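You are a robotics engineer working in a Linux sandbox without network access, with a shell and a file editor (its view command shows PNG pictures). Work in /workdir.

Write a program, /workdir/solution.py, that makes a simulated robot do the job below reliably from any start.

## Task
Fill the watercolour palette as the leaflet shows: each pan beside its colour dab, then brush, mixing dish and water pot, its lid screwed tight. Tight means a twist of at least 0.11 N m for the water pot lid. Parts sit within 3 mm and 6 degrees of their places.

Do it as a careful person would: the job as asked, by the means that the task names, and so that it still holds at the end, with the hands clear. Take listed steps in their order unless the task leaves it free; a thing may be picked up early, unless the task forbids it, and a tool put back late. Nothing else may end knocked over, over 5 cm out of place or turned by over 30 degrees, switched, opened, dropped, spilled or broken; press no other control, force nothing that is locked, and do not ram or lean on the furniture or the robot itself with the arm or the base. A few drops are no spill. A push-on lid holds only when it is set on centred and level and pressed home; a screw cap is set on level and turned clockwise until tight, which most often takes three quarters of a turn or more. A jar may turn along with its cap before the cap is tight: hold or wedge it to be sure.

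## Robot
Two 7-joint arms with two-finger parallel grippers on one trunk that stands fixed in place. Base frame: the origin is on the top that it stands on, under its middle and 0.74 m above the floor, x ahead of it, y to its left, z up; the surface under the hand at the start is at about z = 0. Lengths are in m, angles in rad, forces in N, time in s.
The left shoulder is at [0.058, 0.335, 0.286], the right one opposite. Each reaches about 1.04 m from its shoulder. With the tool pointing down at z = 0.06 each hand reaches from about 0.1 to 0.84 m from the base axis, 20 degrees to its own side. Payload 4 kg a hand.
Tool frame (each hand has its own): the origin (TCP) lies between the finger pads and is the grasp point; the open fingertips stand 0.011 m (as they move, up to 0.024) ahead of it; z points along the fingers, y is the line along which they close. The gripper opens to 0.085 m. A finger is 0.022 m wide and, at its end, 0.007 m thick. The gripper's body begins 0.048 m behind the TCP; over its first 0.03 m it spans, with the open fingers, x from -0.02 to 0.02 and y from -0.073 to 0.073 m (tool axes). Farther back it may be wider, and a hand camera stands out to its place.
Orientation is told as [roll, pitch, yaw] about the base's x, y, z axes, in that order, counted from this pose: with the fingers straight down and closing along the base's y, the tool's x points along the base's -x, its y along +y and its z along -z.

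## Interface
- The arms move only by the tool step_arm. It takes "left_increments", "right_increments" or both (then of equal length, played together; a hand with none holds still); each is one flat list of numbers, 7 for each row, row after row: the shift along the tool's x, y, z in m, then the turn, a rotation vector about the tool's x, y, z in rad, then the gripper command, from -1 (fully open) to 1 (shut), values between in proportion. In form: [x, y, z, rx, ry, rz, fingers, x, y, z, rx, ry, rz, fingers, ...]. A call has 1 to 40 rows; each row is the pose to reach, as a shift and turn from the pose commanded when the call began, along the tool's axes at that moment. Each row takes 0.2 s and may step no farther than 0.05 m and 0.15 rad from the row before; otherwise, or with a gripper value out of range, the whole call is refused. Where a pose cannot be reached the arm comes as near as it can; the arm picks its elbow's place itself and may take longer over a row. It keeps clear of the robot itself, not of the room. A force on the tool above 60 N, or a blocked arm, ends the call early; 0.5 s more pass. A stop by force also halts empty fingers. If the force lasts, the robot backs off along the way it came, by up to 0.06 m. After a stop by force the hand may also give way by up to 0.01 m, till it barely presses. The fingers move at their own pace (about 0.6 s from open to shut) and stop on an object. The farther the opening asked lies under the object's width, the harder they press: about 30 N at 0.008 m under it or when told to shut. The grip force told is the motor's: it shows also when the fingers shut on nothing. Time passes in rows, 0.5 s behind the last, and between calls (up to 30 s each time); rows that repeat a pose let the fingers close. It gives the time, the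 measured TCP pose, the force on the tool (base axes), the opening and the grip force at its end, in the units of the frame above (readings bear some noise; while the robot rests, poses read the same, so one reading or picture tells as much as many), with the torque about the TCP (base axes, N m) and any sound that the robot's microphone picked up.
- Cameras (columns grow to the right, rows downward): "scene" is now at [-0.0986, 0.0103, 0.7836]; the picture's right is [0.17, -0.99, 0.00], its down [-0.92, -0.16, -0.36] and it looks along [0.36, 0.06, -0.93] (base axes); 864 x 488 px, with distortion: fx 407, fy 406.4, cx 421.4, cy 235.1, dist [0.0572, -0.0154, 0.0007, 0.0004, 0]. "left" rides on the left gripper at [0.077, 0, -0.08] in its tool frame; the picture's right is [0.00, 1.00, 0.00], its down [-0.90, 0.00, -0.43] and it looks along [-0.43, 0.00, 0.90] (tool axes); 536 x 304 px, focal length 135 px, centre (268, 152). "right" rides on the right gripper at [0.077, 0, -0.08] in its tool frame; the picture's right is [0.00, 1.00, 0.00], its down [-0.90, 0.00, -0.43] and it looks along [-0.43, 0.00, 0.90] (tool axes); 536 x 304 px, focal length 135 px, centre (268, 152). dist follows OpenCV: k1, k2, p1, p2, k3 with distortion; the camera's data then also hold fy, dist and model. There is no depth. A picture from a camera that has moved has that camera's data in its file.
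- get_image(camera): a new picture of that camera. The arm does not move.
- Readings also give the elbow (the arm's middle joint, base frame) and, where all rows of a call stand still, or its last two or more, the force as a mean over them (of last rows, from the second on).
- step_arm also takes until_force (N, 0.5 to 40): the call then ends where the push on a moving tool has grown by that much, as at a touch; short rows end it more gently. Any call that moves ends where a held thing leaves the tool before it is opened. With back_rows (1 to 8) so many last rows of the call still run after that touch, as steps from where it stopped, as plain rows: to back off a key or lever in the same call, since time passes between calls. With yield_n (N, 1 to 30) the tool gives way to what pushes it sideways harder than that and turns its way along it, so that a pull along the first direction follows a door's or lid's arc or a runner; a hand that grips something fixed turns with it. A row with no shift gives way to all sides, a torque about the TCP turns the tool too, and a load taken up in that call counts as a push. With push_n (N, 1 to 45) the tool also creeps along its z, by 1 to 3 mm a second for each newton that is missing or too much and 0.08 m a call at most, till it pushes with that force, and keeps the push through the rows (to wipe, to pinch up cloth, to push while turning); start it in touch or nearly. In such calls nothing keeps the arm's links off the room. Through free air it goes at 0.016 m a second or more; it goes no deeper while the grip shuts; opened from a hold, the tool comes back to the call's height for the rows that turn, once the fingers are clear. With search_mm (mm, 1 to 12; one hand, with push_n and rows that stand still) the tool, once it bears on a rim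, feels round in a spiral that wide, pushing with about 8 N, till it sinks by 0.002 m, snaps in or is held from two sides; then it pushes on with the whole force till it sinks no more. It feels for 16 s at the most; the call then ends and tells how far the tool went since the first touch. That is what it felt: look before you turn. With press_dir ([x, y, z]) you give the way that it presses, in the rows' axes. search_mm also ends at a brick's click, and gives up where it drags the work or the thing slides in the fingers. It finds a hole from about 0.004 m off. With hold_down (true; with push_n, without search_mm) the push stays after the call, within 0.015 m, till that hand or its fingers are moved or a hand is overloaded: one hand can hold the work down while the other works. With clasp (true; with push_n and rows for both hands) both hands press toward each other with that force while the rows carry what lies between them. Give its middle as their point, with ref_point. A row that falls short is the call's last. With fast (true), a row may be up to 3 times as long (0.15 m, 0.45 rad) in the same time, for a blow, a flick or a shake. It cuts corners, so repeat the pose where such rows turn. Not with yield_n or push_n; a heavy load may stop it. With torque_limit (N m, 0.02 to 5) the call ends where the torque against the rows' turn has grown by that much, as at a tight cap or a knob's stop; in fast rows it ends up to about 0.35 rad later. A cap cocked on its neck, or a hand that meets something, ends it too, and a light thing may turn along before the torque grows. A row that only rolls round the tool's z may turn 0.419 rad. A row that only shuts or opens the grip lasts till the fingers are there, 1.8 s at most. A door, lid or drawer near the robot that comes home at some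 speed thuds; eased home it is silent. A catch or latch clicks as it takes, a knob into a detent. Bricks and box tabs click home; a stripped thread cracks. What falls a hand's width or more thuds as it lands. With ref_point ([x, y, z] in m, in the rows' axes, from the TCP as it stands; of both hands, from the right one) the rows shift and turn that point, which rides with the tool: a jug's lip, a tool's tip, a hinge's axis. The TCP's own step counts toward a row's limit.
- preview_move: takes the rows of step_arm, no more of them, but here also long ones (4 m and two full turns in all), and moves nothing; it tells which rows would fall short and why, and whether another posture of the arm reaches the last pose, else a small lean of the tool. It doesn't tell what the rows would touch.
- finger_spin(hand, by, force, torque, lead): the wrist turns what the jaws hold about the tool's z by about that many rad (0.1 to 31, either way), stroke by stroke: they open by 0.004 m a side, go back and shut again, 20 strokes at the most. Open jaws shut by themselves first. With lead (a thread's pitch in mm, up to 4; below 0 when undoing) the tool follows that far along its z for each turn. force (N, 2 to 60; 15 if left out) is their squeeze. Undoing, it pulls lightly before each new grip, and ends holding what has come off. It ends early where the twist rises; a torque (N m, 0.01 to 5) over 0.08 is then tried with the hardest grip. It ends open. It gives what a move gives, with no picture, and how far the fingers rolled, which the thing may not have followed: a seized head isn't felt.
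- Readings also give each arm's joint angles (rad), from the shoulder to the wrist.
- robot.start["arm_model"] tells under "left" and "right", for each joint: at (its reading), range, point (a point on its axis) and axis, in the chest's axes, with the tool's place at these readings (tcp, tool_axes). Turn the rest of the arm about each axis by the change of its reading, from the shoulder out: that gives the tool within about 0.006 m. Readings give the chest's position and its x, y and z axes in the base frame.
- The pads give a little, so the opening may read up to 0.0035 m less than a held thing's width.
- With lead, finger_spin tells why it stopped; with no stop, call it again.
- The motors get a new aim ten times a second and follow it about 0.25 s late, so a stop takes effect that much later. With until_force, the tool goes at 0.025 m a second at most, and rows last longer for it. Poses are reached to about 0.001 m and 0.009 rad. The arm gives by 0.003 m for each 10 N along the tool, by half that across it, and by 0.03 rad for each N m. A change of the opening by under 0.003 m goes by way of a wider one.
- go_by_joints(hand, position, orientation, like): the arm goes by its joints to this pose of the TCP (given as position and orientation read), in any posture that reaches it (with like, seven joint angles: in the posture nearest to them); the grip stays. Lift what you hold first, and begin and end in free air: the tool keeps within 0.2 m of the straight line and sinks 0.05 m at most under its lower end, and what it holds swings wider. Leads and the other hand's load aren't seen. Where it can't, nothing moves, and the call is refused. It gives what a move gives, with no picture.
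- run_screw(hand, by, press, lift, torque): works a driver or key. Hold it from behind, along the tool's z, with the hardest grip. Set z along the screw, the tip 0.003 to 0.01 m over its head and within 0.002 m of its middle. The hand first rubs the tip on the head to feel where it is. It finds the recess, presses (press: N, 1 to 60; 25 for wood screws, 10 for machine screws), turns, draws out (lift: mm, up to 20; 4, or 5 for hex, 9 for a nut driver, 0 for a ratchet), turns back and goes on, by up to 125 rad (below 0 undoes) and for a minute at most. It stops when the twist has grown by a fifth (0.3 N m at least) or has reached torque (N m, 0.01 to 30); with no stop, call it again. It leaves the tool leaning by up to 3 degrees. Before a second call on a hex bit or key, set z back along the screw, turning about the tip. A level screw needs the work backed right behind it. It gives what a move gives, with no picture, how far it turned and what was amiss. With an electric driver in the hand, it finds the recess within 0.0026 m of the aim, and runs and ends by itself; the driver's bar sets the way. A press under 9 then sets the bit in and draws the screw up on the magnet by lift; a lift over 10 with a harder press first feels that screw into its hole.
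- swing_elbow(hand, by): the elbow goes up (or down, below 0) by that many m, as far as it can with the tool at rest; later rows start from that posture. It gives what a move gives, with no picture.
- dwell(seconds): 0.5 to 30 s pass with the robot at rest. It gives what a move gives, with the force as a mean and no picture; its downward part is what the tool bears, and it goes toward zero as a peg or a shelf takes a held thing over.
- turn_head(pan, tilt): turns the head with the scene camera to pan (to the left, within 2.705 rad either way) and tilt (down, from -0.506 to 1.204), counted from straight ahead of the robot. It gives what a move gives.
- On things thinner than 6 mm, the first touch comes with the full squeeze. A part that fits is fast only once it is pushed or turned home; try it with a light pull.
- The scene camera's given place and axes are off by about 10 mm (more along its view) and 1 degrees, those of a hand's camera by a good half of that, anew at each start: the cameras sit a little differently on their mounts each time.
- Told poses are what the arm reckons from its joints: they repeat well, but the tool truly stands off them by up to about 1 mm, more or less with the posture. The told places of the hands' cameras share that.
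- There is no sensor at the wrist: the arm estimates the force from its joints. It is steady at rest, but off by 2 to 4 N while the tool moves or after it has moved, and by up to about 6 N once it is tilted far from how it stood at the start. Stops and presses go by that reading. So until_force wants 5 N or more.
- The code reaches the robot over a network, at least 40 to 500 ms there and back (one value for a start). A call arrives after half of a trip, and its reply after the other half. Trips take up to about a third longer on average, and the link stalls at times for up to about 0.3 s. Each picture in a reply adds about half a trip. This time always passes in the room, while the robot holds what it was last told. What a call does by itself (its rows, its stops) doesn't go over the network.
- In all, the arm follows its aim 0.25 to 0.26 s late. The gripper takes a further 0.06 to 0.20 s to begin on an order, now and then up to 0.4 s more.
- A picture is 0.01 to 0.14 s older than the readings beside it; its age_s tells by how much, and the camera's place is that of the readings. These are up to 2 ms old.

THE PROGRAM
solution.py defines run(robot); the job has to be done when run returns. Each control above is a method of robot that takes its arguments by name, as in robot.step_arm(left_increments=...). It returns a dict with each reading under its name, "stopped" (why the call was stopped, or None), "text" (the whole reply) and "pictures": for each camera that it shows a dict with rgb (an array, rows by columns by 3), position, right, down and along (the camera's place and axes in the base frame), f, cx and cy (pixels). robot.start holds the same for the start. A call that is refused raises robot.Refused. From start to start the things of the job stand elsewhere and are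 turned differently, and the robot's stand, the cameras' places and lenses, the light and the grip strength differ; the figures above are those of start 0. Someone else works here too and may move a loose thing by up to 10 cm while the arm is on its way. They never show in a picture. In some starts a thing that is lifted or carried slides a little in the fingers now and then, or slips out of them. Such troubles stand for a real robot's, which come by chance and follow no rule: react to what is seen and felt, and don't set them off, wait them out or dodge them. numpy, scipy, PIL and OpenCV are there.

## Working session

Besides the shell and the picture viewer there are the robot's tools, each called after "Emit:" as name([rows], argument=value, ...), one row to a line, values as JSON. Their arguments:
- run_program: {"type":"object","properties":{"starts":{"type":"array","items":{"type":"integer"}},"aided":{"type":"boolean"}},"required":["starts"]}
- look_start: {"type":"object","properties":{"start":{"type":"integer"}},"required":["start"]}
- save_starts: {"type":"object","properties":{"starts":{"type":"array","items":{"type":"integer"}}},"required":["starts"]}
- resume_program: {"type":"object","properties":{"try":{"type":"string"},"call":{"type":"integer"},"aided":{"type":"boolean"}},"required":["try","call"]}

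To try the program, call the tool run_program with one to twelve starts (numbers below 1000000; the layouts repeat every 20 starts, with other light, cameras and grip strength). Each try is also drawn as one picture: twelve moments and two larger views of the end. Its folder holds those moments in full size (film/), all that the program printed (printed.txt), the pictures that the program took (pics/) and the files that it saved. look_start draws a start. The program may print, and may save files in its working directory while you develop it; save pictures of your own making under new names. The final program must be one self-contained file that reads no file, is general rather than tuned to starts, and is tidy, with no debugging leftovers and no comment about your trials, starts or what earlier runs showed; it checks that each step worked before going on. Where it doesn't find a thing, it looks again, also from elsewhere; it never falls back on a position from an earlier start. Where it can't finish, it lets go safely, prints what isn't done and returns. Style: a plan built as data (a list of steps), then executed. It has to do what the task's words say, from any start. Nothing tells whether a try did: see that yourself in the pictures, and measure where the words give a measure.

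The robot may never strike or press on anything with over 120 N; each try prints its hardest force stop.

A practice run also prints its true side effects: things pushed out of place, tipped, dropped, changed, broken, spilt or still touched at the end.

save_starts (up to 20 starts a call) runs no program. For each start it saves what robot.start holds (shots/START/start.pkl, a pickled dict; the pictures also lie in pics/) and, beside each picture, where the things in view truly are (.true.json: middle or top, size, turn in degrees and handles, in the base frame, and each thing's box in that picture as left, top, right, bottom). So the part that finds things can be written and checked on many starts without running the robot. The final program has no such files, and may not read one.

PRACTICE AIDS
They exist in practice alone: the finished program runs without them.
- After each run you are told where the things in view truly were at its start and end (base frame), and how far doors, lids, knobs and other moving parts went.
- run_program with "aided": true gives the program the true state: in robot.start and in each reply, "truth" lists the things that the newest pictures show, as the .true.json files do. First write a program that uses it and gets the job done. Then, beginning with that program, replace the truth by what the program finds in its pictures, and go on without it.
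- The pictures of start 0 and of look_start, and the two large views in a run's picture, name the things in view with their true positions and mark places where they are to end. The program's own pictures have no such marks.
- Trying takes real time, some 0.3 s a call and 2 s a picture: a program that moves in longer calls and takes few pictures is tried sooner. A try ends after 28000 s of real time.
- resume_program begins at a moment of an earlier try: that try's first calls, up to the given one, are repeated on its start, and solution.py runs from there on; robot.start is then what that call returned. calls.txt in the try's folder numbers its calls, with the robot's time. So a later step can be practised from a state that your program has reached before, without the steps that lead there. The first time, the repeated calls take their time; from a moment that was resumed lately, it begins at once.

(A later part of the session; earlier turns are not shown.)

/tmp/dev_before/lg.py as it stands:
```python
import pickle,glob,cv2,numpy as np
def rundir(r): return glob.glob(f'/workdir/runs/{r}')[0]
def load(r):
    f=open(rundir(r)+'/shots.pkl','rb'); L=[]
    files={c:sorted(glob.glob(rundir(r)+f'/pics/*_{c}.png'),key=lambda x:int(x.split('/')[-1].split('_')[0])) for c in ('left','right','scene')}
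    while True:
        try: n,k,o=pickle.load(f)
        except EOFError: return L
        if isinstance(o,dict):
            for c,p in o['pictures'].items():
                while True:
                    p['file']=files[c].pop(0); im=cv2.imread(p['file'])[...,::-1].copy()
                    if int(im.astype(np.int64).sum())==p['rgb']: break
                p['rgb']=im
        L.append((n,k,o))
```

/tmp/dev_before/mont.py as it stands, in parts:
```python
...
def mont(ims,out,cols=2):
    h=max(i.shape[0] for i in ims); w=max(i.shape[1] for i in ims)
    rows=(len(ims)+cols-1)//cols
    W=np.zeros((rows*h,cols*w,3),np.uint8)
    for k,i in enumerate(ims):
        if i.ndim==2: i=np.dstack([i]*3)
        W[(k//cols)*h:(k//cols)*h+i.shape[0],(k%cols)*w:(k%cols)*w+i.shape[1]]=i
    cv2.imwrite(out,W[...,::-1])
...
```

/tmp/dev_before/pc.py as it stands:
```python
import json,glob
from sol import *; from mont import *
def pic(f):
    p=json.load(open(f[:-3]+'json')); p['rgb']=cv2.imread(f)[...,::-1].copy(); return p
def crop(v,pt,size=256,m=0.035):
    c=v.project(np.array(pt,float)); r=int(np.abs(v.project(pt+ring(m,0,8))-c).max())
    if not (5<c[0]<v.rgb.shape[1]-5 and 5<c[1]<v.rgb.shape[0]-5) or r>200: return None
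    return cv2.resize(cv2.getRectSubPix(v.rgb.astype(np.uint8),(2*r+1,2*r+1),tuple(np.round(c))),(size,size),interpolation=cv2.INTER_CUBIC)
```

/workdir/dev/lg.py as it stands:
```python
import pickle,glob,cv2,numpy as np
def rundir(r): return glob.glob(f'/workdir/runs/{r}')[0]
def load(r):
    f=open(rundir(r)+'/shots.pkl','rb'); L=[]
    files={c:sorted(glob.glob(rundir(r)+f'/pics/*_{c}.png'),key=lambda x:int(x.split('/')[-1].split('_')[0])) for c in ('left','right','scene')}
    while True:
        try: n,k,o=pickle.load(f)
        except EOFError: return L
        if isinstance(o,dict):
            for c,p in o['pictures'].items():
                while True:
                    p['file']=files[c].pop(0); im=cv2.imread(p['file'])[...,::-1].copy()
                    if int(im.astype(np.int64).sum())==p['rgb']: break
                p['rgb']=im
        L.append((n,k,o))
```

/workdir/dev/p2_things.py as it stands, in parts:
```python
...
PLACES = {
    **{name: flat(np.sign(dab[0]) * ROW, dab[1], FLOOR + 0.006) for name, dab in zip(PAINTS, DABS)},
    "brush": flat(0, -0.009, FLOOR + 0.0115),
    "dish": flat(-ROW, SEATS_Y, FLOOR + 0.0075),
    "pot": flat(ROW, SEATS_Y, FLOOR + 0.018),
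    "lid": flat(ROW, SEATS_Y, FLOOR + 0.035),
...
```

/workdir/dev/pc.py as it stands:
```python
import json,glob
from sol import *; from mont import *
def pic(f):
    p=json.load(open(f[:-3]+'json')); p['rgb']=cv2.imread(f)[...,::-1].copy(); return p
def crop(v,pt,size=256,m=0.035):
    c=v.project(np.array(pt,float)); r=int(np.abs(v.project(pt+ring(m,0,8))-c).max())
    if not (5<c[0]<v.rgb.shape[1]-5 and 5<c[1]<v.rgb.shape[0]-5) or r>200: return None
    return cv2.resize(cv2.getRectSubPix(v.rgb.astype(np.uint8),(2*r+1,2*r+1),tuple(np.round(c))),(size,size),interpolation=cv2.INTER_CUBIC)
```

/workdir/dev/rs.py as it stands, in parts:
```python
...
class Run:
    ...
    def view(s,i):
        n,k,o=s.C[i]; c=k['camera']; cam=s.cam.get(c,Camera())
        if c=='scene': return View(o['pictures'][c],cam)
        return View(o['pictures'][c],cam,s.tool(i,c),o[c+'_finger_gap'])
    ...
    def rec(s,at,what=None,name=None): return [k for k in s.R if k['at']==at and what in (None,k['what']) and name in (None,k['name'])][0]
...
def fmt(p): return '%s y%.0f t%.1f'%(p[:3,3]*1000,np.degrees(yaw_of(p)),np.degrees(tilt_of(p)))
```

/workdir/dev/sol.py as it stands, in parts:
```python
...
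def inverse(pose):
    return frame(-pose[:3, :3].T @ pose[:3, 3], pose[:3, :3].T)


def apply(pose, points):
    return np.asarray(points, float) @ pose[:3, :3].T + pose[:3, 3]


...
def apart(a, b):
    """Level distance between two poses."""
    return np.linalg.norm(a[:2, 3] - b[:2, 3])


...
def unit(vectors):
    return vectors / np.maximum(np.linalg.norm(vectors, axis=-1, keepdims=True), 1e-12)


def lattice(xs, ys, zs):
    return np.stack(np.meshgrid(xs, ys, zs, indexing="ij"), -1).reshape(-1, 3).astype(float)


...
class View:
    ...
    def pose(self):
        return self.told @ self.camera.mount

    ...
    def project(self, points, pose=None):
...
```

```bash
cd /workdir; cat dev/p4_parts.py; cat dev/crop.py; cat dev/rs.py
```

```text
# ---------------------------------------------------------------- finding parts

COMPASS = ring(1, 0, 24)[:, :2]
WORKSPACE = np.array([(-0.05, -0.75), (0.75, 0.75)])
REDNESS = (1, -2, 1)


@dataclass(eq=False)
class Blob:
    middle: np.ndarray
    extent: np.ndarray
    colour: np.ndarray
    flaw: float


@dataclass(eq=False)
class Guess:
    """A possible pose of a part; the lower the cost, the likelier it is."""
    name: str
    pose: np.ndarray
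    cost: float

    @property
    def colour(self):
        return KINDS[self.name].face(self.pose).colour or self.name


def centred(extent):
    """Middle of a convex shape, from its extents along COMPASS, and the extents about that middle."""
    middle = extent @ COMPASS * 2 / len(COMPASS)
    return middle, extent - middle @ COMPASS.T


def find_blobs(view):
    """Compact patches in the workspace that stand out in brightness or in hue."""
    if view.blobs is not None:
        return view.blobs
    colour = (view.rgb / view.camera.white).astype(np.float32)
    soft = cv2.GaussianBlur(colour, (0, 0), 0.5)
    red, green, blue = np.moveaxis(soft / (soft.sum(-1, keepdims=True) + 0.25), -1, 0)
    slope = np.sqrt(sum((cv2.Sobel(colour, cv2.CV_32F, *way) ** 2).sum(-1) for way in ((1, 0), (0, 1)))) / 8
    finder = cv2.MSER_create(delta=3, min_area=18, max_area=7000, max_variation=0.7, min_diversity=0.15)
    blobs = {}
    for channel in (210 * np.sqrt(soft.mean(-1)), 100 + 290 * (red - blue),
                    110 + 300 * (red - green), 100 + 360 * (green - blue)):
        for region, box in zip(*finder.detectRegions(np.clip(channel, 0, 255).astype(np.uint8))):
            hull = cv2.convexHull(region)[:, 0]
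            filled = len(region) / (cv2.contourArea(hull) + cv2.arcLength(hull, True) / 2 + 1)
            key = (*(box // 2), round(filled * 6))
            if key in blobs or view.clear[region[:, 1], region[:, 0]].mean() < 0.85:
                continue
            middle, extent = centred((hull @ COMPASS.T).max(0) + 0.4)
            place = view.on_level(middle, 0.015)[0, :2]
            if filled > 0.35 and (place > WORKSPACE[0]).all() and (place < WORKSPACE[1]).all():
                crisp = np.median(slope[hull[:, 1], hull[:, 0]])
                depth = (extent - (region - middle) @ COMPASS.T).min(1)
                core = region[depth >= min(2.0, np.median(depth))]
                blobs[key] = Blob(middle, extent, np.median(colour[core[:, 1], core[:, 0]], 0),
                                  2.5 * max(0, 0.92 - filled) + 0.04 / (crisp + 0.005))
    view.blobs = list(blobs.values())
    return view.blobs


def find_rims(view, bounds):
    """Bright rings of the size of the dish's rim, as blobs."""
    step, margin, height = 0.001, 26, 0.019
    xs, ys = (np.arange(low - 0.03, high + 0.03, step) for low, high in bounds.T)
    grid = lattice(xs, ys, [height]).reshape(len(xs), len(ys), 3)
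    top = pick(view.rgb.mean(-1), view.project(grid)) / np.float32(view.camera.white.mean())

    def shifted(offset):
        i, j = np.round(offset / step).astype(int) + margin
        return top[i:i + len(xs) - 2 * margin, j:j + len(ys) - 2 * margin]

    score = sum(np.clip(shifted(0.0205 * way) - np.maximum(shifted(0.0175 * way) - 0.02, shifted(0.0238 * way)),
                        -0.02, 0.07) for way in COMPASS) / (0.07 * len(COMPASS))
    rims = []
    for _ in range(3):
        _, peak, _, (j, i) = cv2.minMaxLoc(score)
        cv2.circle(score, (j, i), 15, 0, -1)
        centre = grid[i + margin, j + margin]
        if peak > 0.35:
            extent = (view.project(centre + ring(0.022, 0)) @ COMPASS.T).max(0)
            colour = np.median(view.colour_at(view.project(centre + ring(0.0205, 0))), 0)
            rims.append(Blob(*centred(extent), colour, 5 * max(0, 0.8 - peak)))
    return rims


def guess_poses(view, name, ground, near=None, within=0.05):
    """Poses of a part that would explain some blob, the likeliest first; ground(point) is a height."""
    kind, guesses = KINDS[name], []
    blobs = find_blobs(view)
    if kind is DISH:
        blobs = blobs + find_rims(view, WORKSPACE if near is None else near[:2] + [[-within], [within]])
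    if near is not None and blobs:
        places = view.on_level([blob.middle for blob in blobs], near[2])
        blobs = [b for b, place in zip(blobs, places) if np.linalg.norm(place - near) < within]
    for face in kind.faces if blobs else []:
        gaps = tone_gap(np.array([blob.colour for blob in blobs]), view.camera.colours[face.colour or name])
        shapes = face.outlines[0] @ face.turns.transpose(0, 2, 1)
        heights = -(kind.corners @ face.turns[:, 2].T).min(0)
        for blob, gap in zip(blobs, gaps):
            if gap > 0.17:
                continue
            level = ground(view.on_level(blob.middle, 0.02)[0])
            point = view.on_level(blob.middle, level + heights[0] + shapes[0, :, 2].mean())[0]
            scale = (view.project(point + np.eye(3) * 0.001) - view.project(point)) / 0.001
            offsets, extents = centred((shapes @ (scale @ COMPASS.T)).max(1))
            misfit = np.sqrt(((extents - blob.extent) ** 2).mean(1)) / (0.35 + 0.05 * blob.extent.mean())
            for rest, some in zip(face.rests, np.split(np.arange(len(misfit)), len(face.rests))):
                k = some[misfit[some].argmin()]
                if misfit[k] < 3.5:
                    place = view.on_level(blob.middle - offsets[k], level + heights[k])[0]
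                    cost = gap / 0.045 + misfit[k] + blob.flaw + min(1.5, 1.5 * np.linalg.norm(rest))
                    guesses.append(Guess(name, frame(place, face.turns[k]), cost))
    kept = []
    for guess in sorted(guesses, key=lambda g: g.cost):
        if not any(apart(guess.pose, k.pose) < 0.008 and np.allclose(guess.pose[2, :3], k.pose[2, :3]) for k in kept):
            kept.append(guess)
            if len(kept) == 30:
                break
    return kept


def edge_maps(view):
    """For each way of the COMPASS, how clearly an edge runs across it at or beside each pixel."""
    light = np.log(cv2.GaussianBlur(view.rgb, (0, 0), 0.8) + 15)
    slopes = np.stack([cv2.Scharr(light, cv2.CV_32F, *way) / 32 for way in ((1, 0), (0, 1))], -1)
    power = (slopes ** 2).sum((2, 3)) + 1e-9
    clarity = view.clear * power / (0.6 * power + 0.4 * cv2.blur(power, (5, 5)) + 0.002)
    return [cv2.dilate(clarity * (((slopes @ way) ** 2).sum(-1) / power) ** 16, np.ones((3, 3))) for way in COMPASS]


def sweep_poses(views, name, near):
    """Poses of a round part, flat, perched or propped up near a point, whose outline follows edges in all views."""
    def evidence(view, shapes):
        pixels = view.project(shapes)
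        outline = np.take_along_axis(pixels, (COMPASS @ pixels.transpose(0, 2, 1)).argmax(2)[..., None], 1)
        return np.mean([pick(*pair) for pair in zip(maps[view], outline.transpose(1, 0, 2))], 0)

    kind, span, guesses = KINDS[name], np.arange(-0.045, 0.046, 0.003), []
    spots, maps = near + lattice(span, span, [0]), {view: edge_maps(view) for view in views}
    for height, tilt, yaw in np.r_[lattice(np.arange(0, 0.04, 0.006), [0], [0]),
                                   lattice([0], (0.6, 1, 1.3), np.radians(range(0, 360, 20)))]:
        rest = flat(0, 0, 0, yaw) @ frame(turn=(tilt, 0, 0))
        rest = raised(rest, height - kind.bottom(rest))
        scores = np.prod([evidence(view, spots[:, None] + apply(rest, kind.corners)) for view in views], 0)
        guesses.append(Guess(name, frame(spots[scores.argmax()]) @ rest, -scores.max()))
    return sorted(guesses, key=lambda g: g.cost)[:6]


def cross_bearings(eyes, poses):
    """A brush's pose from two poses that each look right from one eye."""
    normal = np.cross(poses[1][:3, 1], poses[1][:3, 3] - eyes[1])
    rays = apply(poses[0], lattice([0], [-0.05, 0.05], [0])) - eyes[0]
    tip, butt = eyes[0] + rays * np.clip((eyes[1] - eyes[0]) @ normal / (rays @ normal), 0.5, 2)[:, None]
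    x, y, z = unit(butt - tip)
    return flat(*(tip + butt) / 2, np.arctan2(-x, y)) @ frame(turn=(np.arcsin(z), 0, 0))


def outline_points(view, shape, pose):
    """Points (in the part's frame) along a shape's outline in a view, and their outward normals."""
    pixels = view.project(apply(pose, shape))
    order = cv2.convexHull(pixels.astype(np.float32), returnPoints=False)[:, 0]
    onward = np.roll(order, -1)
    sides = pixels[onward] - pixels[order]
    ends = np.r_[0, np.cumsum(np.linalg.norm(sides, axis=1) + 1e-6)]
    count = int(np.clip(ends[-1] / 1.6, 24, 200))
    along = np.interp((np.arange(count) + 0.5) * ends[-1] / count, ends, np.arange(len(ends)))
    side, share = along.astype(int), (along % 1)[:, None]
    return shape[order[side]] * (1 - share) + shape[onward[side]] * share, unit(sides[side, ::-1] * (1, -1))


def find_edges(view, name, face, pose, search, shades):
    """Match a part's outline to the edges in a view: points, normals, edge pixels and weights."""
    points, normals = map(np.concatenate, zip(*(outline_points(view, s, pose) for s in face.outlines)))
    pixels = view.project(apply(pose, points))
    step = 0.25
    across = np.arange(-search - 4, search + 4.01, step)
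    rays = pixels[:, None] + normals[:, None] * across[:, None]
    colours = view.colour_at(rays)
    colour = view.camera.colours[face.colour or name]
    change = np.roll(colours, -2, 1) - np.roll(colours, 2, 1)
    slope = np.maximum(change @ unit(1.05 - colour), 0) if face.rimmed else np.linalg.norm(change, axis=-1)
    slope[:, :5] = slope[:, -5:] = 0
    unlike = tone(colours)[:, :, None] - tone(np.outer(shades, colour))
    own = 1 / (1 + (unlike ** 2 @ (1, 1, 1, 0.5)).min(-1) / face.tolerance ** 2)
    inside, outside = np.roll(own, 5, 1), np.roll(own, -4, 1)
    strength = np.sqrt(slope) * inside ** 2 * np.clip(1 + inside - outside, 0.3, 2)
    each = np.arange(len(points))
    shifts = lattice(*[np.arange(-search, search + 0.01, 0.5)] * 2, [0])[:, :2]
    shifts = shifts[np.linalg.norm(shifts, axis=1) <= search]
    columns = np.round((shifts @ normals.T - across[0]) / step).astype(int)
    expected = across[columns[strength[each, columns].sum(1).argmax()]]
    peaks = (slope >= np.roll(slope, 1, 1)) & (slope > np.roll(slope, -1, 1))
    score = strength * peaks * np.exp(-((across - expected[:, None]) / 1.8) ** 2)
    best = np.clip(score.argmax(1), 5, len(across) - 6)
    window = best[:, None] + np.arange(-3, 4)
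    crest = np.maximum(slope[each[:, None], window] - 0.5 * slope[each, best, None], 1e-9)
    found = pixels + normals * ((crest * across[window]).sum(1) / crest.sum(1))[:, None]
    weights = np.clip(slope[each, best] / 0.04 - 0.5, 0, 1) * np.clip(inside[each, best] * 4 - 0.6, 0, 1)
    return points, normals, found, weights


def fit_part(views, name, pose, spread, search, held=False):
    """Fit a part's pose to its outline in the views; gives it and the least share that matched.

    spread: how far the pose may be off, as three shifts and three turns in the base's axes,
    or in the tool's for a part that is held, and so lies in the fingers' shadow.
    """
    face = KINDS[name].face(pose)
    anchor = frame(pose[:3, 3], views[0].tool[:3, :3] if held else np.eye(3))
    if name == "brush":
        anchor, spread = pose, spread * (1, 1, 1, 1, 0, 1)
    local = inverse(anchor) @ pose
    bias, slack = (0.3, 0.25) if face.rimmed else (0, 0.1)
    x = np.zeros(6 + 3 * len(views))

    def posed(x):
        return anchor @ frame(x[:3] * spread[:3], x[3:6] * spread[3:]) @ local

    def misses(x):
        now = posed(x)
        return [((view.project(apply(now, points)) + 0.1 * own[:2] - found) * normals).sum(1) - bias - slack * own[2]
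                for view, own, (points, normals, found, _) in zip(views, x[6:].reshape(-1, 3), edges)]

    def errors(x):
        return np.concatenate([m * e[3] * s for m, e, s in zip(misses(x), edges, shown)])

    shades, units = (1, 0.45, 0.2) if held else (1, 0.55), np.eye(len(x))
    for reach, scale in ((search, 2.0), (1, 1.2), (0, 0.7), (0, 0.45)):
        edges = [find_edges(view, name, face, posed(x), reach, shades) for view in views]
        shown = [view.shows(e[2]) | held for view, e in zip(views, edges)]
        for _ in range(3):
            error = errors(x)
            slopes = np.array([(errors(x + d) - error) / 0.01 for d in units * 0.01])
            weighted = slopes / (1 + (error / max(scale, 1.5 * np.median(abs(error)))) ** 2) * 2
            x = x - np.linalg.solve(weighted @ slopes.T + units, weighted @ error + x)
    matched = [((abs(m) < 0.7) * e[3] * s).sum() / max(s.sum(), 0.7 * len(s))
               for m, e, s in zip(misses(x), edges, shown)]
    pose = posed(x)
    if name == "brush":  # its shadow has the same outline
        pose = align_brush(views, pose)
        matched = [share * min(1, handle_redness(view, pose) / 0.13) for share, view in zip(matched, views)]
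    return pose, min(matched) - 0.05 * max(0, abs(x[6:]).max() - 5)


def along_brush(view, pose, ys, aside=0.0, above=0.0):
    """The colours on a line beside or in front of a brush's axis, and where that line shows."""
    toward = unit(apply(inverse(pose), view.pose[:3, 3]) * (1, 0, 1))
    pixels = view.project(apply(pose, lattice([0], ys, [0]) + above * toward + aside * np.cross(toward, (0, 1, 0))))
    return view.colour_at(pixels), view.shows(pixels)


def redness(colours):
    return np.clip(colours @ REDNESS / (colours.sum(1) + 0.05), 0, 0.3)


def handle_redness(view, pose):
    colours, shown = along_brush(view, pose, np.linspace(*HANDLE, 40))
    return np.average(redness(colours), weights=shown + 1e-6)


def align_brush(views, pose):
    """A brush's pose, slid along itself onto its red handle and turned with its tip the right way."""
    def handle_shows(view):
        colours, shown = along_brush(view, pose, np.mean(HANDLE) + shifts)
        return shown * (redness(colours) - 0.15)

    def tip_shows(view, pose):
        (left, tip, right), shown = zip(*(along_brush(view, pose, HANDLE[0] - np.linspace(0.006, 0.032, 20), aside)
                                          for aside in (-0.0065, 0, 0.0065)))
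        contrast = np.linalg.norm([left - tip, right - tip], axis=2).min(0)
        contrast /= np.linalg.norm(left + right, axis=1) + 0.1
        return np.all(shown, 0) @ (np.minimum(contrast, 0.25) - 0.09)

    shifts = np.arange(-100, 101) * 0.001
    covered = np.convolve(sum(map(handle_shows, views)), np.ones(95), "same")
    pose = pose @ frame((0, shifts[np.argmax(covered - abs(shifts))], 0))
    pose = max(pose, pose @ flat(0, sum(HANDLE), 0, np.pi), key=lambda p: sum(tip_shows(view, p) for view in views))
    shifts, found, weights = np.linspace(-0.008, 0.008, 65), [0], [0.01]
    for view in views:
        colours, shown = zip(*(along_brush(view, pose, HANDLE[0] + shifts, aside, 0.0036)
                               for aside in (-0.0015, 0, 0.0015)))
        rise = np.gradient(sum(colours) @ REDNESS)
        found.append(np.average(shifts, weights=np.maximum(rise - 0.3 * rise.max(), 1e-9)))
        slant = unit(apply(inverse(pose), view.pose[:3, 3]) - (0, HANDLE[0], 0))[1]
        weights.append(np.all(shown) / (0.15 + slant ** 2))
    return pose @ frame((0, np.average(found, weights=weights), 0))


def spread(level, height, tilt, yaw):
    return np.array([level, level, height, tilt, tilt, yaw]) + 1e-6


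def facing(view, pose, normal):
    return pose[:3, :3] @ normal @ unit(view.pose[:3, 3] - pose[:3, 3])


def top_colour(view, pan):
    points = apply(pan, lattice(np.linspace(-0.01, 0.01, 7), np.linspace(-0.005, 0.005, 4), [0.0062]))
    return np.median(view.colour_at(view.project(points)), 0)


def paint_in(views, pan):
    """The name of the paint in a pan, judged against its white rim; None if it is no paint."""
    rims = apply(pan, [along_sides(oblong(0.0145 + d, 0.009 + d, 0.0055), 8) for d in np.linspace(-8e-4, 8e-4, 5)])
    gaps = dict.fromkeys([*PAINTS, None], 0)
    for view in views:
        colour = top_colour(view, pan) / (np.percentile(view.colour_at(view.project(rims)).mean(-1).max(0), 65) + 0.01)
        for name in gaps:
            gaps[name] += tone_gap(colour, view.camera.colours.get(name, np.ones(3))) / len(views)
    name = min(gaps, key=gaps.get)
    return name if gaps[name] < 0.15 else None


def paint_side(views, pan):
    """The pose of a pan that stands on an edge, turned so that its top is where the paint shows."""
    def whiteness(pose):
        view = max(views, key=lambda view: facing(view, pose, UP))
        colour = top_colour(view, pose) + 0.01
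        return colour.min() ** 2 / colour.max() if facing(view, pose, UP) > 0.25 else 0.085

    return min(pan, pan @ frame(turn=np.pi * np.array(PAN.face(pan).normal)), key=whiteness)


def mouth_side(views, kind, pose):
    """The pose of a hollow part, turned so that its mouth is at the end that shows a shaded inner wall."""
    radius, height, contrast = kind.mouth
    votes = 0.1 * len(views) * (abs(pose[2, 2]) < 0.7)
    for view in views:
        eye = unit(apply(inverse(pose), view.pose[:3, 3]))
        rim = ring(radius, np.copysign(height, eye[2]))
        arcs = rim[rim[:, :2] @ unit(eye[:2]) < -0.3 * radius] * np.linspace((0.45, 0.45, 1), (1, 1, 1), 8)[:, None]
        light = np.log(view.colour_at(view.project(apply(pose, arcs))).mean(-1) + 0.01)
        if abs(eye[2]) > 0.3:
            votes += np.sign(eye[2] * height) * (min(np.ptp(np.median(light - light[-1], 1)), 0.9) - contrast)
    return pose if votes >= 0 else pose @ frame(turn=OVER)


def in_sight(view, name, pose):
    return view.shows(view.project(apply(pose, KINDS[name].face(pose).outlines[0]))).all()


def levelled(pose):
    """The pose turned so that its steepest axis is plumb."""
    steepest = abs(pose[2, :3]).argmax()
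    across = np.cross(pose[:3, steepest] * np.sign(pose[2, steepest]), UP)
    turn = frame(turn=unit(across) * np.arcsin(np.linalg.norm(across)))
    return frame(pose[:3, 3], (turn @ pose)[:3, :3])


def casts_shade(views, pan):
    """Whether the upright sides of a tipped pan look darker than its top, as those of a solid thing do."""
    def light(view, normal):
        points = PAN.half * (normal + lattice(*[[-0.6, 0, 0.6]] * 3) * (normal == 0))
        return view.colour_at(view.project(apply(pan, points))).min(-1)

    top, normals = np.array(PAN.face(pan).normal), np.r_[np.eye(3), -np.eye(3)]
    darker = [light(view, normal) < 0.92 * np.median(light(view, top)) for view in views for normal in normals
              if normal @ top == 0 and facing(view, pan, normal) > 0.2]
    return bool(darker) and np.mean(darker) > 0.6


def looks_cream(view, dish):
    """Whether a dish is of a warmer colour than the palette, whose empty seat has much the same outline."""
    red, _, blue = view.colour_at(view.project(apply(dish, np.r_[0.9 * DISH.corners, 0.5 * DISH.corners]))).T
    return np.median((red - blue) / (red + 0.05)) > 0.07


def measure_part(views, known, ground, possible):
    """A part's pose from close views of where it is thought to be; None if it is not there."""
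    kind, near = KINDS[known.name], known.pose[:3, 3]

    def guesses():
        yield known
        nearby = [[g for g in guess_poses(view, known.name, ground, near) if possible(kind, g.pose)][:4]
                  for view in views]
        yield from sorted(sum(nearby, []), key=lambda g: g.cost)
        if kind is BRUSH and all(nearby):
            pose = cross_bearings([view.pose[:3, 3] for view in views], [some[0].pose for some in nearby])
            yield Guess("brush", pose, 0)
        if kind.round and (best is None or best.cost > 0.35):
            yield from sweep_poses(views, known.name, np.r_[near[:2], ground(near)])
        if kind is POT and best and tilt_of(best.pose) > TIPPED:
            yield from [Guess("pot", best.pose @ frame(turn=turn), 0) for turn in (ON_SIDE, ON_END, OVER)]
        if kind is PAN and best and tilt_of(best.pose) > 2.5:  # a pan's rim has the same outline as its underside
            upright = best.pose @ frame(turn=OVER)
            yield Guess(paint_in(views, upright) or "grey", upright, 0)

    best = None
    for guess in guesses():
        pose, matched = fit_part(views, guess.name, guess.pose, spread(0.005, 0.006, 0.15, 0.2), 5)
        if kind.face(pose) is not kind.face(guess.pose):
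            continue
        if matched < 0.85 or kind is not PAN:
            pose = mouth_side(views, kind, pose) if kind.mouth else pose
            pose, matched = fit_part(views, guess.name, pose, spread(0.005, 0.006, 0.2, 0.2), 2)
        face = kind.face(pose)
        cost = 1 - matched + 0.15 * (tilt_of(pose) > 1)
        unforeseen = steps_between(pose, known.pose, 0.002) > 1
        if (matched > (0.65 + 0.1 * unforeseen if kind is PAN and tilt_of(pose) > TIPPED else 0.5)
                and (best is None or cost < best.cost - 0.02) and possible(kind, pose)
                and (face.normal is None or all(facing(view, pose, face.normal) > 0.15 for view in views))
                and (not face.rimmed or paint_in(views, pose))
                and (kind is not DISH or matched > 0.75 or any(looks_cream(view, pose) for view in views))
                and (not face.colour or ground(pose[:3, 3]) < FLOOR or casts_shade(views, pose))):
            best = Guess(guess.name, pose, cost)
            if cost < 0.15:
                break
    return best


def settle(views, guess, ground):
    """Lay a measured part level, and on the ground, where the views leave room for that."""
    name, kind = guess.name, KINDS[guess.name]
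    lean = lean_of(guess.pose) * kind.half.max()
    pose, matched = fit_part(views, name, levelled(guess.pose), spread(0.003, 0.003, 0, 0.1), 1)
    sunk = ground(pose[:3, 3]) - kind.bottom(pose)
    if lean > (0.0026 if 1 - matched < guess.cost + 0.06 or abs(sunk) < 0.001 else 0.0016):
        return Guess(name, raised(guess.pose, max(0, -kind.bottom(guess.pose))), guess.cost)
    if -0.003 < sunk < 0.0045:
        pose, _ = fit_part(views, name, raised(pose, sunk), spread(0.003, 0, 0, 0.1), 1)
    return Guess(name, pose, guess.cost)


from rs import *
import sys
# crop.py RUN:call:name[:radius] -> both views round the true place of the most tilted thing of that kind near the guess
ims=[]
for a in sys.argv[1:]:
    s,at,n=a.split(':')[:3]; r=Run(s); k=r.rec(int(at),'measure',n)
    for c in k['calls']:
        v=r.view(c); T=[t for t in r.truth(c) if t['name']==KEY.get(n,'paint pan') and np.linalg.norm(t['centre']-k['pose'][:3,3])<.09]
        t=max(T,key=lambda t:t['tilt']) if T else dict(centre=k['pose'][:3,3]); print(s,c,t.get('centre'),t.get('yaw'),t.get('tilt'))
        m=v.project(np.array([t['centre']]))[0]; R=45
        im=cv2.resize(cv2.getRectSubPix(v.rgb.astype(np.uint8),(2*R+1,2*R+1),tuple(map(float,m))),(320,320),interpolation=cv2.INTER_CUBIC); ims.append(im)
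mont(ims,'/tmp/a.png',4)
from lg import *
from pc import *
from viz import overlay
np.set_printoptions(precision=1,suppress=True,linewidth=200)
KEY={'brush':'pocket brush','pot':'square water pot','dish':'mixing dish','lid':'water pot lid'}
class Run:
    def __init__(s,r):
        s.name=r; s.C=[]; s.R=[]
        for n,k,o in load(r):
            if n[0]=='#': s.R.append(dict(k,what=n[1:],at=len(s.C)-1))
            elif isinstance(o,dict): s.C.append((n,k,{**s.C[-1][2],**o} if n=='get_image' else o))
        s.cam={}
        for k in s.R:
            c=s.C[k['calls'][0]][1]['camera']; s.cam.setdefault(c,Camera(**k['cam']))
        s.shots=[i for i,c in enumerate(s.C) if c[0]=='get_image']
    def view(s,i):
        n,k,o=s.C[i]; c=k['camera']; cam=s.cam.get(c,Camera())
        if c=='scene': return View(o['pictures'][c],cam)
        return View(o['pictures'][c],cam,s.tool(i,c),o[c+'_finger_gap'])
    def tool(s,i,c):
        o=s.C[i][2]; return frame(o[c+'_position'],Rotation.from_euler('xyz',o[c+'_orientation']).as_matrix())@DOWN
    def truth(s,i):
        t=s.C[i][2].get('truth') or []; return t['things'] if isinstance(t,dict) else t
    def near(s,i,name,p):
        c=[t for t in s.truth(i) if t['name']==KEY.get(name,'paint pan')]
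        return min(c,key=lambda t:np.linalg.norm(t['centre']-p[:3,3])) if c else None
    def rec(s,at,what=None,name=None): return [k for k in s.R if k['at']==at and what in (None,k['what']) and name in (None,k['name'])][0]
    def bench(s,k):
        class R: start=s.C[k['at']][2]; Refused=KeyError
        j=Job(R); j.palette=k['palette']; j.boards=k['boards']; j.head=s.cam['scene']
        j.note_fixtures(s.view([r for r in s.R if r['what']=='stock'][0]['calls'][0]))
        for a in j.arms: a.camera=s.cam.get(a.name,a.camera)
        c=s.C[k['calls'][0]][1]['camera']; j.arm=j.arms[c=='right']
        return j
    def moves(s,a,b):
        for i in range(a,b+1):
            n,k,o=s.C[i]; h=k.get('hand') or k.get('camera') or ('left' if 'left_increments' in k else 'right')
            if h=='scene' or n=='get_image': continue
            print(i,h,np.array(o[h+'_position'])*1000,np.degrees(o[h+'_orientation']).round(),np.round(o[h+'_joint angles'],1),'g%.1f'%(o[h+'_finger_gap']*1000),np.round(o[h+'_force']),(o['stopped'] or '')[:40],*[v for q,v in o.items() if 'out of reach' in q])
def fmt(p): return '%s y%.0f t%.1f'%(p[:3,3]*1000,np.degrees(yaw_of(p)),np.degrees(tilt_of(p)))
```

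```bash
cd /workdir/dev; cat p2_things.py; cat viz.py; cat > t_b137.py <<'E'
from rs import *
ims=[]
for s,at in (('025_start137',490),('025_start137',494),('025_start138',529)):
    r=Run(s); k=r.rec(at,'measure','brush')
    print(k.keys())
    print(fmt(k['pose']), fmt(k['palette']), k['cam'].keys() if hasattr(k['cam'],'keys') else '')
    print(np.round(k['cam']['mount'],4).tolist())
    for c in k['calls']:
        v=r.view(c); print(c, fmt(v.pose), unit(v.pose[:3,3]-k['pose'][:3,3])*100)
        pts=v.project(apply(k['pose'],lattice([0],np.linspace(-.067,.067,15),[0])))
        pl=k['palette']@PLACES['brush']
        pts2=v.project(apply(pl,lattice([0],np.linspace(-.067,.067,15),[0])))
        m=pts.mean(0); R=80; S=4
        im=cv2.resize(cv2.getRectSubPix(v.rgb.astype(np.uint8),(2*R+1,2*R+1),tuple(map(float,m))),None,fx=S,fy=S,interpolation=cv2.INTER_CUBIC)
        for P,col in ((pts,(0,255,0)),(pts2,(0,0,255))):
            for p in P: cv2.circle(im,tuple(np.round((p-m+R+.5)*S-.5).astype(int)),2,col,-1)
        ims.append(im)
mont(ims,'/tmp/a.png',2)
E
./py t_b137.py
```

```text
# ---------------------------------------------------------------- the things

# Rough colours, as shares of the palette's white, in the order of the dabs.
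PAINTS = {
    "yellow": (0.95, 0.78, 0.12), "orange": (0.92, 0.40, 0.11), "red": (0.76, 0.14, 0.13),
    "pink": (0.93, 0.40, 0.66), "purple": (0.32, 0.17, 0.58), "blue": (0.16, 0.26, 0.72),
    "teal": (0.11, 0.58, 0.59), "green": (0.20, 0.53, 0.15), "ochre": (0.88, 0.73, 0.38),
    "brown": (0.38, 0.20, 0.15), "grey": (0.48, 0.51, 0.56), "black": (0.11, 0.11, 0.12),
}
COLOURS = {**PAINTS, "brush": (0.36, 0.10, 0.11), "dish": (0.88, 0.81, 0.63),
           "pot": (0.22, 0.42, 0.52), "lid": (0.15, 0.15, 0.17), "white": (0.9, 0.9, 0.9)}

# The palette's frame lies on the table under the middle of the dabs.
FLOOR = 0.018
DABS = lattice([0.0573, -0.0573], 0.058 - 0.0232 * np.arange(6), [FLOOR + 0.0006])
TRAY = oblong(0.069, 0.114, FLOOR) - (0, 0.037, 0)
ROW = 0.0313
SEATS_Y = -0.114

QUARTER = np.pi / 2
UPRIGHT, ON_SIDE, ON_END, OVER = (0, 0, 0), (QUARTER, 0, 0), (0, QUARTER, 0), (np.pi, 0, 0)
TIPPED = 0.55
LEANING = ((0.35, 0, 0), (0, 0.35, 0), (0.7, 0, 0))


@dataclass(eq=False)
class Face:
    """How a part shows when it lies in certain ways: convex outlines of one colour.

    normal: the way that a flat face looks; None for the outline of a whole body.
    rimmed: a thin white line runs round it; blur then makes it look smaller than it is.
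    """
    outlines: list
    rests: tuple
    tolerance: float
    normal: tuple = None
    colour: str = None
    rimmed: bool = False

    def __post_init__(self):
        self.turns = np.array([(flat(0, 0, 0, yaw) @ frame(turn=rest))[:3, :3]
                               for rest in self.rests for yaw in np.radians(np.arange(0, 360, 6))])


@dataclass(eq=False)
class Kind:
    """A kind of part, in its own frame, which has the palette's axes once it is in place.

    patch: half the length and height of what the fingers can bear on, round each of the holds; the first is the best.
    sinks: how far it goes down past the rim of its seat.
    mouth: the radius and height of its open end, if it is hollow, and the least contrast that shows in it.
    """
    half: np.ndarray
    symmetry: int
    faces: list
    patch: tuple
    sinks: float
    holds: tuple = ((0, 0, 0),)
    mouth: tuple = None

    def __post_init__(self):
        self.half = np.array(self.half)
        x, y, z = self.half
        self.round = self.symmetry > 4
        self.corners = np.concatenate([ring(x, h) if self.round else oblong(x, y, h) for h in (-z, z)])

    def face(self, pose):
        """The face that shows from above."""
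        return max(self.faces, key=lambda face: pose[2, :3] @ face.normal if face.normal else 0.65)

    def bottom(self, pose):
        return apply(pose, self.corners)[:, 2].min()

    def equals(self, pose):
        """The poses that look the same as this one."""
        return [pose @ flat(0, 0, 0, 2 * np.pi * k / self.symmetry) for k in range(self.symmetry)]


def handle_ring(radius, y):
    return ring(radius, y, 12)[:, [0, 2, 1]]


PAN = Kind((0.015, 0.0095, 0.006), 2, patch=(0.0095, 0.006), sinks=0.0043, faces=[
    Face([np.r_[oblong(0.014, 0.0085, 0.0059), oblong(0.014, 0.0085, 0.0064)]],
         (UPRIGHT, *LEANING), 0.12, (0, 0, 1), rimmed=True),
    Face([lattice([-0.015, 0.015], [0.0095], [-0.006, 0.006])], (ON_SIDE,), 0.16, (0, 1, 0), "white"),
    Face([lattice([-0.015], [-0.0095, 0.0095], [-0.006, 0.006])], (ON_END,), 0.16, (-1, 0, 0), "white"),
    Face([oblong(0.015, 0.0095, -0.006)], (OVER, (2.55, 0, 0), (0, 2.5, 0)), 0.16, (0, 0, -1), "white")])
HANDLE = (-0.0283, 0.067)
BRUSH = Kind((0.0045, 0.067, 0.0045), 1, patch=(0.009, 0.002), sinks=0.0075,
             holds=((0, 0.007, -0.002), (0, -0.018, -0.002), (0, 0.032, -0.002)), faces=[
    Face([np.r_[handle_ring(0.0044, HANDLE[0]), handle_ring(0.0041, 0.035), handle_ring(0.0023, HANDLE[1])]],
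         (UPRIGHT,), 0.18)])
DISH = Kind((0.022, 0.022, 0.0075), 24, patch=(0.004, 0.007), sinks=0.0058, mouth=(0.0205, 0.007, 0.27), faces=[
    Face([ring(0.022, 0.0068), ring(0.019, 0.0068)], (UPRIGHT, LEANING[0]), 0.25, (0, 0, 1)),
    Face([ring(0.022, -0.0068)], (OVER,), 0.2, (0, 0, -1)),
    Face([np.r_[ring(0.022, -0.0072), ring(0.022, 0.0072)]], (ON_SIDE,), 0.2)])
POT = Kind((0.018, 0.018, 0.018), 4, patch=(0.011, 0.009), sinks=0.011, holds=((0, 0, -0.002),),
           mouth=(0.012, 0.018, 0.2), faces=[
    Face([np.r_[oblong(0.018, 0.018, -0.018), oblong(0.018, 0.018, 0.010), ring(0.014, 0.018)]],
         (UPRIGHT, ON_SIDE), 0.22)])
LID = Kind((0.017, 0.017, 0.0062), 24, patch=(0.004, 0.003), sinks=0.004, mouth=(0.013, -0.0062, 0.5), faces=[
    Face([np.r_[ring(0.017, -0.0062), ring(0.017, 0.0062)]], (UPRIGHT, LEANING[0], ON_SIDE), 0.15)])
KINDS = {**dict.fromkeys(PAINTS, PAN), "brush": BRUSH, "dish": DISH, "pot": POT, "lid": LID}

PLACES = {
    **{name: flat(np.sign(dab[0]) * ROW, dab[1], FLOOR + 0.006) for name, dab in zip(PAINTS, DABS)},
    "brush": flat(0, -0.009, FLOOR + 0.0115),
    "dish": flat(-ROW, SEATS_Y, FLOOR + 0.0075),
    "pot": flat(ROW, SEATS_Y, FLOOR + 0.018),
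    "lid": flat(ROW, SEATS_Y, FLOOR + 0.035),
}

# The leaflet's frame lies at the middle of its foot, with z up along its leaning face.
LEAFLET_LEAN = frame(turn=(0, 0.47, 0))
LEAFLET = np.array([(0, -0.21, 0.297), (0, -0.21, 0.002), (0, 0.21, 0.002), (0, 0.21, 0.297)])
BOARD_TOP = 0.006
BOARD = oblong(0.12, 0.125, BOARD_TOP)


from sol import *; from mont import *
def overlay(v,n,p,size=260):
    face=KINDS[n].face(p)
    c=v.project(apply(p,face.outlines[0])); m=np.round((c.max(0)+c.min(0))/2); r=int(np.ptp(c,axis=0).max()*(.9 if n=="brush" else .5)+8); sc=size/(2*r+1)
    im=cv2.resize(cv2.getRectSubPix(v.rgb.astype(np.uint8),(2*r+1,2*r+1),tuple(m)),(size,size),interpolation=cv2.INTER_CUBIC)
    f=lambda x:np.round(((x-m+r+.5)*sc-.5)*16).astype(np.int32)
    pts,nr,found,w=find_edges(v,n,face,p,0,(1,))[:4]
    for a in v.project(apply(p,pts)): cv2.circle(im,tuple(map(int,f(a))),12,(0,255,255),-1,cv2.LINE_AA,4)
    for a,k in zip(found,w*v.shows(found)): cv2.circle(im,tuple(map(int,f(a))),20,(0,255,0) if k>.5 else (255,0,255),-1,cv2.LINE_AA,4)
    return im
dict_keys(['calls', 'name', 'pose', 'result', 'palette', 'boards', 'cam', 'what', 'at'])
[309.9 -21.5  29.5] y0 t0.0 [310.  -12.4   0. ] y0 t0.0 dict_keys(['mount', 'white', 'colours'])
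[[0.9999, 0.0136, -0.0027, -0.0023], [-0.0136, 0.9999, -0.002, 0.0032], [0.0027, 0.002, 1.0, 0.002], [0.0, 0.0, 0.0, 1.0]]
488 [312.5 -86.8 176.9] y179 t154.6 [  1.6 -40.5  91.4]
490 [207.8 -63.3 200.5] y148 t134.7 [-50.2 -20.5  84. ]
dict_keys(['calls', 'name', 'pose', 'result', 'palette', 'boards', 'cam', 'what', 'at'])
[309.6 -21.6  33.3] y0 t2.2 [309.8 -12.6   0. ] y0 t0.0 dict_keys(['mount', 'white', 'colours'])
[[0.9999, 0.0136, -0.0027, -0.0023], [-0.0136, 0.9999, -0.002, 0.0032], [0.0027, 0.002, 1.0, 0.002], [0.0, 0.0, 0.0, 1.0]]
492 [312.1 -74.6 172.9] y178 t154.7 [  1.6 -35.5  93.5]
494 [207.2 -63.7 203.8] y149 t134.7 [-50.4 -20.7  83.9]
dict_keys(['calls', 'name', 'pose', 'result', 'palette', 'boards', 'cam', 'what', 'at'])
[310.1 -22.7  29.5] y0 t0.0 [310.1 -13.7   0. ] y0 t0.0 dict_keys(['mount', 'white', 'colours'])
[[0.9999, 0.0085, 0.0058, -0.0017], [-0.0085, 1.0, -0.0005, 0.0004], [-0.0058, 0.0004, 1.0, 0.0021], [0.0, 0.0, 0.0, 1.0]]
527 [345.4  48.7 170.7] y-98 t154.6 [21.8 44.  87.1]
529 [324.5 -89.7 190.8] y-98 t154.6 [  8.2 -38.2  92. ]
```

View /tmp/a.png

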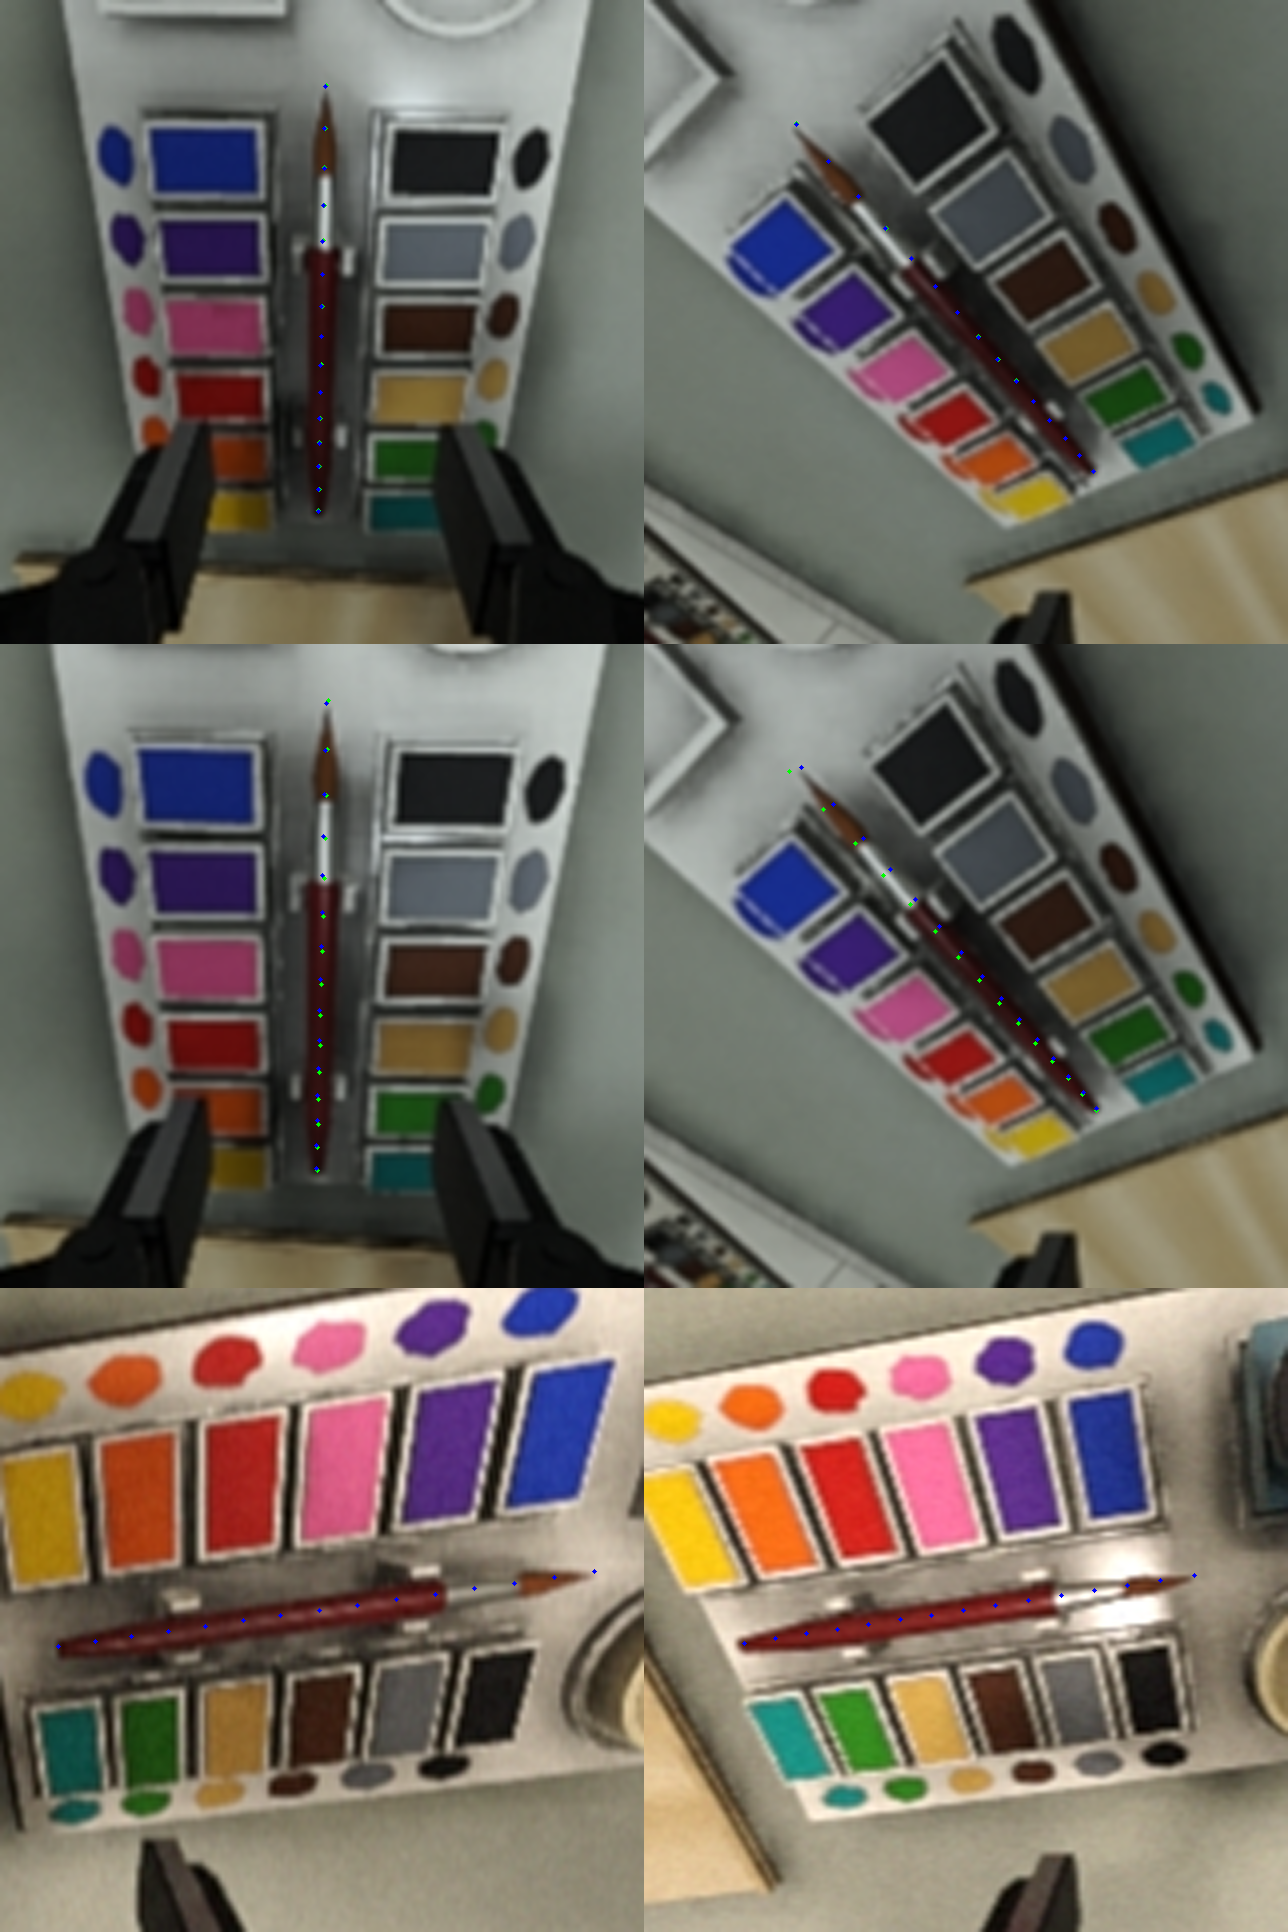

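```bash
cd /workdir/dev; cat t_sit.py; cat > t_bs.py <<'E'
from rs import *
import sys,os
from lg import load
for s in sorted(os.listdir('../runs')):
    if s<'016': continue
    try: L=pickle.load(open(f'../runs/{s}/shots.pkl','rb'))
    except Exception as e: continue
    C=[];prev=None
    for n,k,o in L:
        if n[0]!='#':
            if isinstance(o,dict): C.append(o)
            continue
        if n=='#measure' and k['name']=='brush' and k['result'] is not None:
            res=k['result']; p=res[1] if isinstance(res,tuple) else res['pose'] if isinstance(res,dict) else res.pose
            pl=k['palette']@PLACES['brush']
            if apart(p,pl)>.012: continue
            t=C[k['calls'][-1]].get('truth') or []; t=t['things'] if isinstance(t,dict) else t
            t=[x for x in t if x['name']=='pocket brush']
            if not t: continue
            t=t[0]; off=inverse(pl)@p; cr=apply(off,np.array([[0,.035,0],[0,-.0235,0]]))*1000
            tr=apply(inverse(pl),np.array(t['centre']))*1000
            if abs(tr[0])>1.6 or abs(tr[2]-.5)>.8 or abs(cr[:,0]).max()>1.3 or cr[:,2].max()>3.6:
                if s=='025_start137' and len(C)>500: continue
                print(s,len(C),'x',cr[:,0],'z',cr[:,2],'y %.1f'%(off[1,3]*1000),'| true',tr,t['yaw'],t['tilt'])
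E
./py t_bs.py
```

```text
from rs import *
import sys,pickle
out=[]
for s in sys.argv[2:]:
    r=Run(s); j=None
    for k in r.R:
        if k['what']!='measure': continue
        j=j or r.bench(k); j.palette=k['palette']; j.tight=True; n=k['name']; pl=j.place_of(n)
        if apart(k['pose'],pl)>.008: continue
        t=r.near(k['calls'][1],n,pl)
        if t is None or np.linalg.norm(t['centre']-pl[:3,3])>.01: continue
        seated=(t['tilt']<4 or n=='brush') and np.linalg.norm(t['centre']-pl[:3,3])<.0024
        vs=[r.view(i) for i in k['calls']]; res=k['result']
        g=res and Guess(n,*res); a=bool(g) and j.sits(g); b=bool(g) and (a or j.sits_as_well(vs,g))
        rays=[(inverse(pl)@v.pose)[:3,3] for v in vs]
        out.append((s,k['at'],n,seated,a,b,rays))
        if b!=seated or not seated: print(s,k['at'],n,'seated' if seated else 'OFF t%d %s'%(t['tilt'],(t['centre']-pl[:3,3])*1000),a,b,res and fmt(inverse(pl)@res[0])+' c%.2f'%res[1],*[(x*1000).round() for x in rays],flush=True)
pickle.dump(out,open(sys.argv[1],'wb')); print(len(out))Traceback (most recent call last):
  File "/workdir/dev/t_bs.py", line 9, in <module>
    for n,k,o in L:
        ^^^^^
ValueError: too many values to unpack (expected 3)
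```

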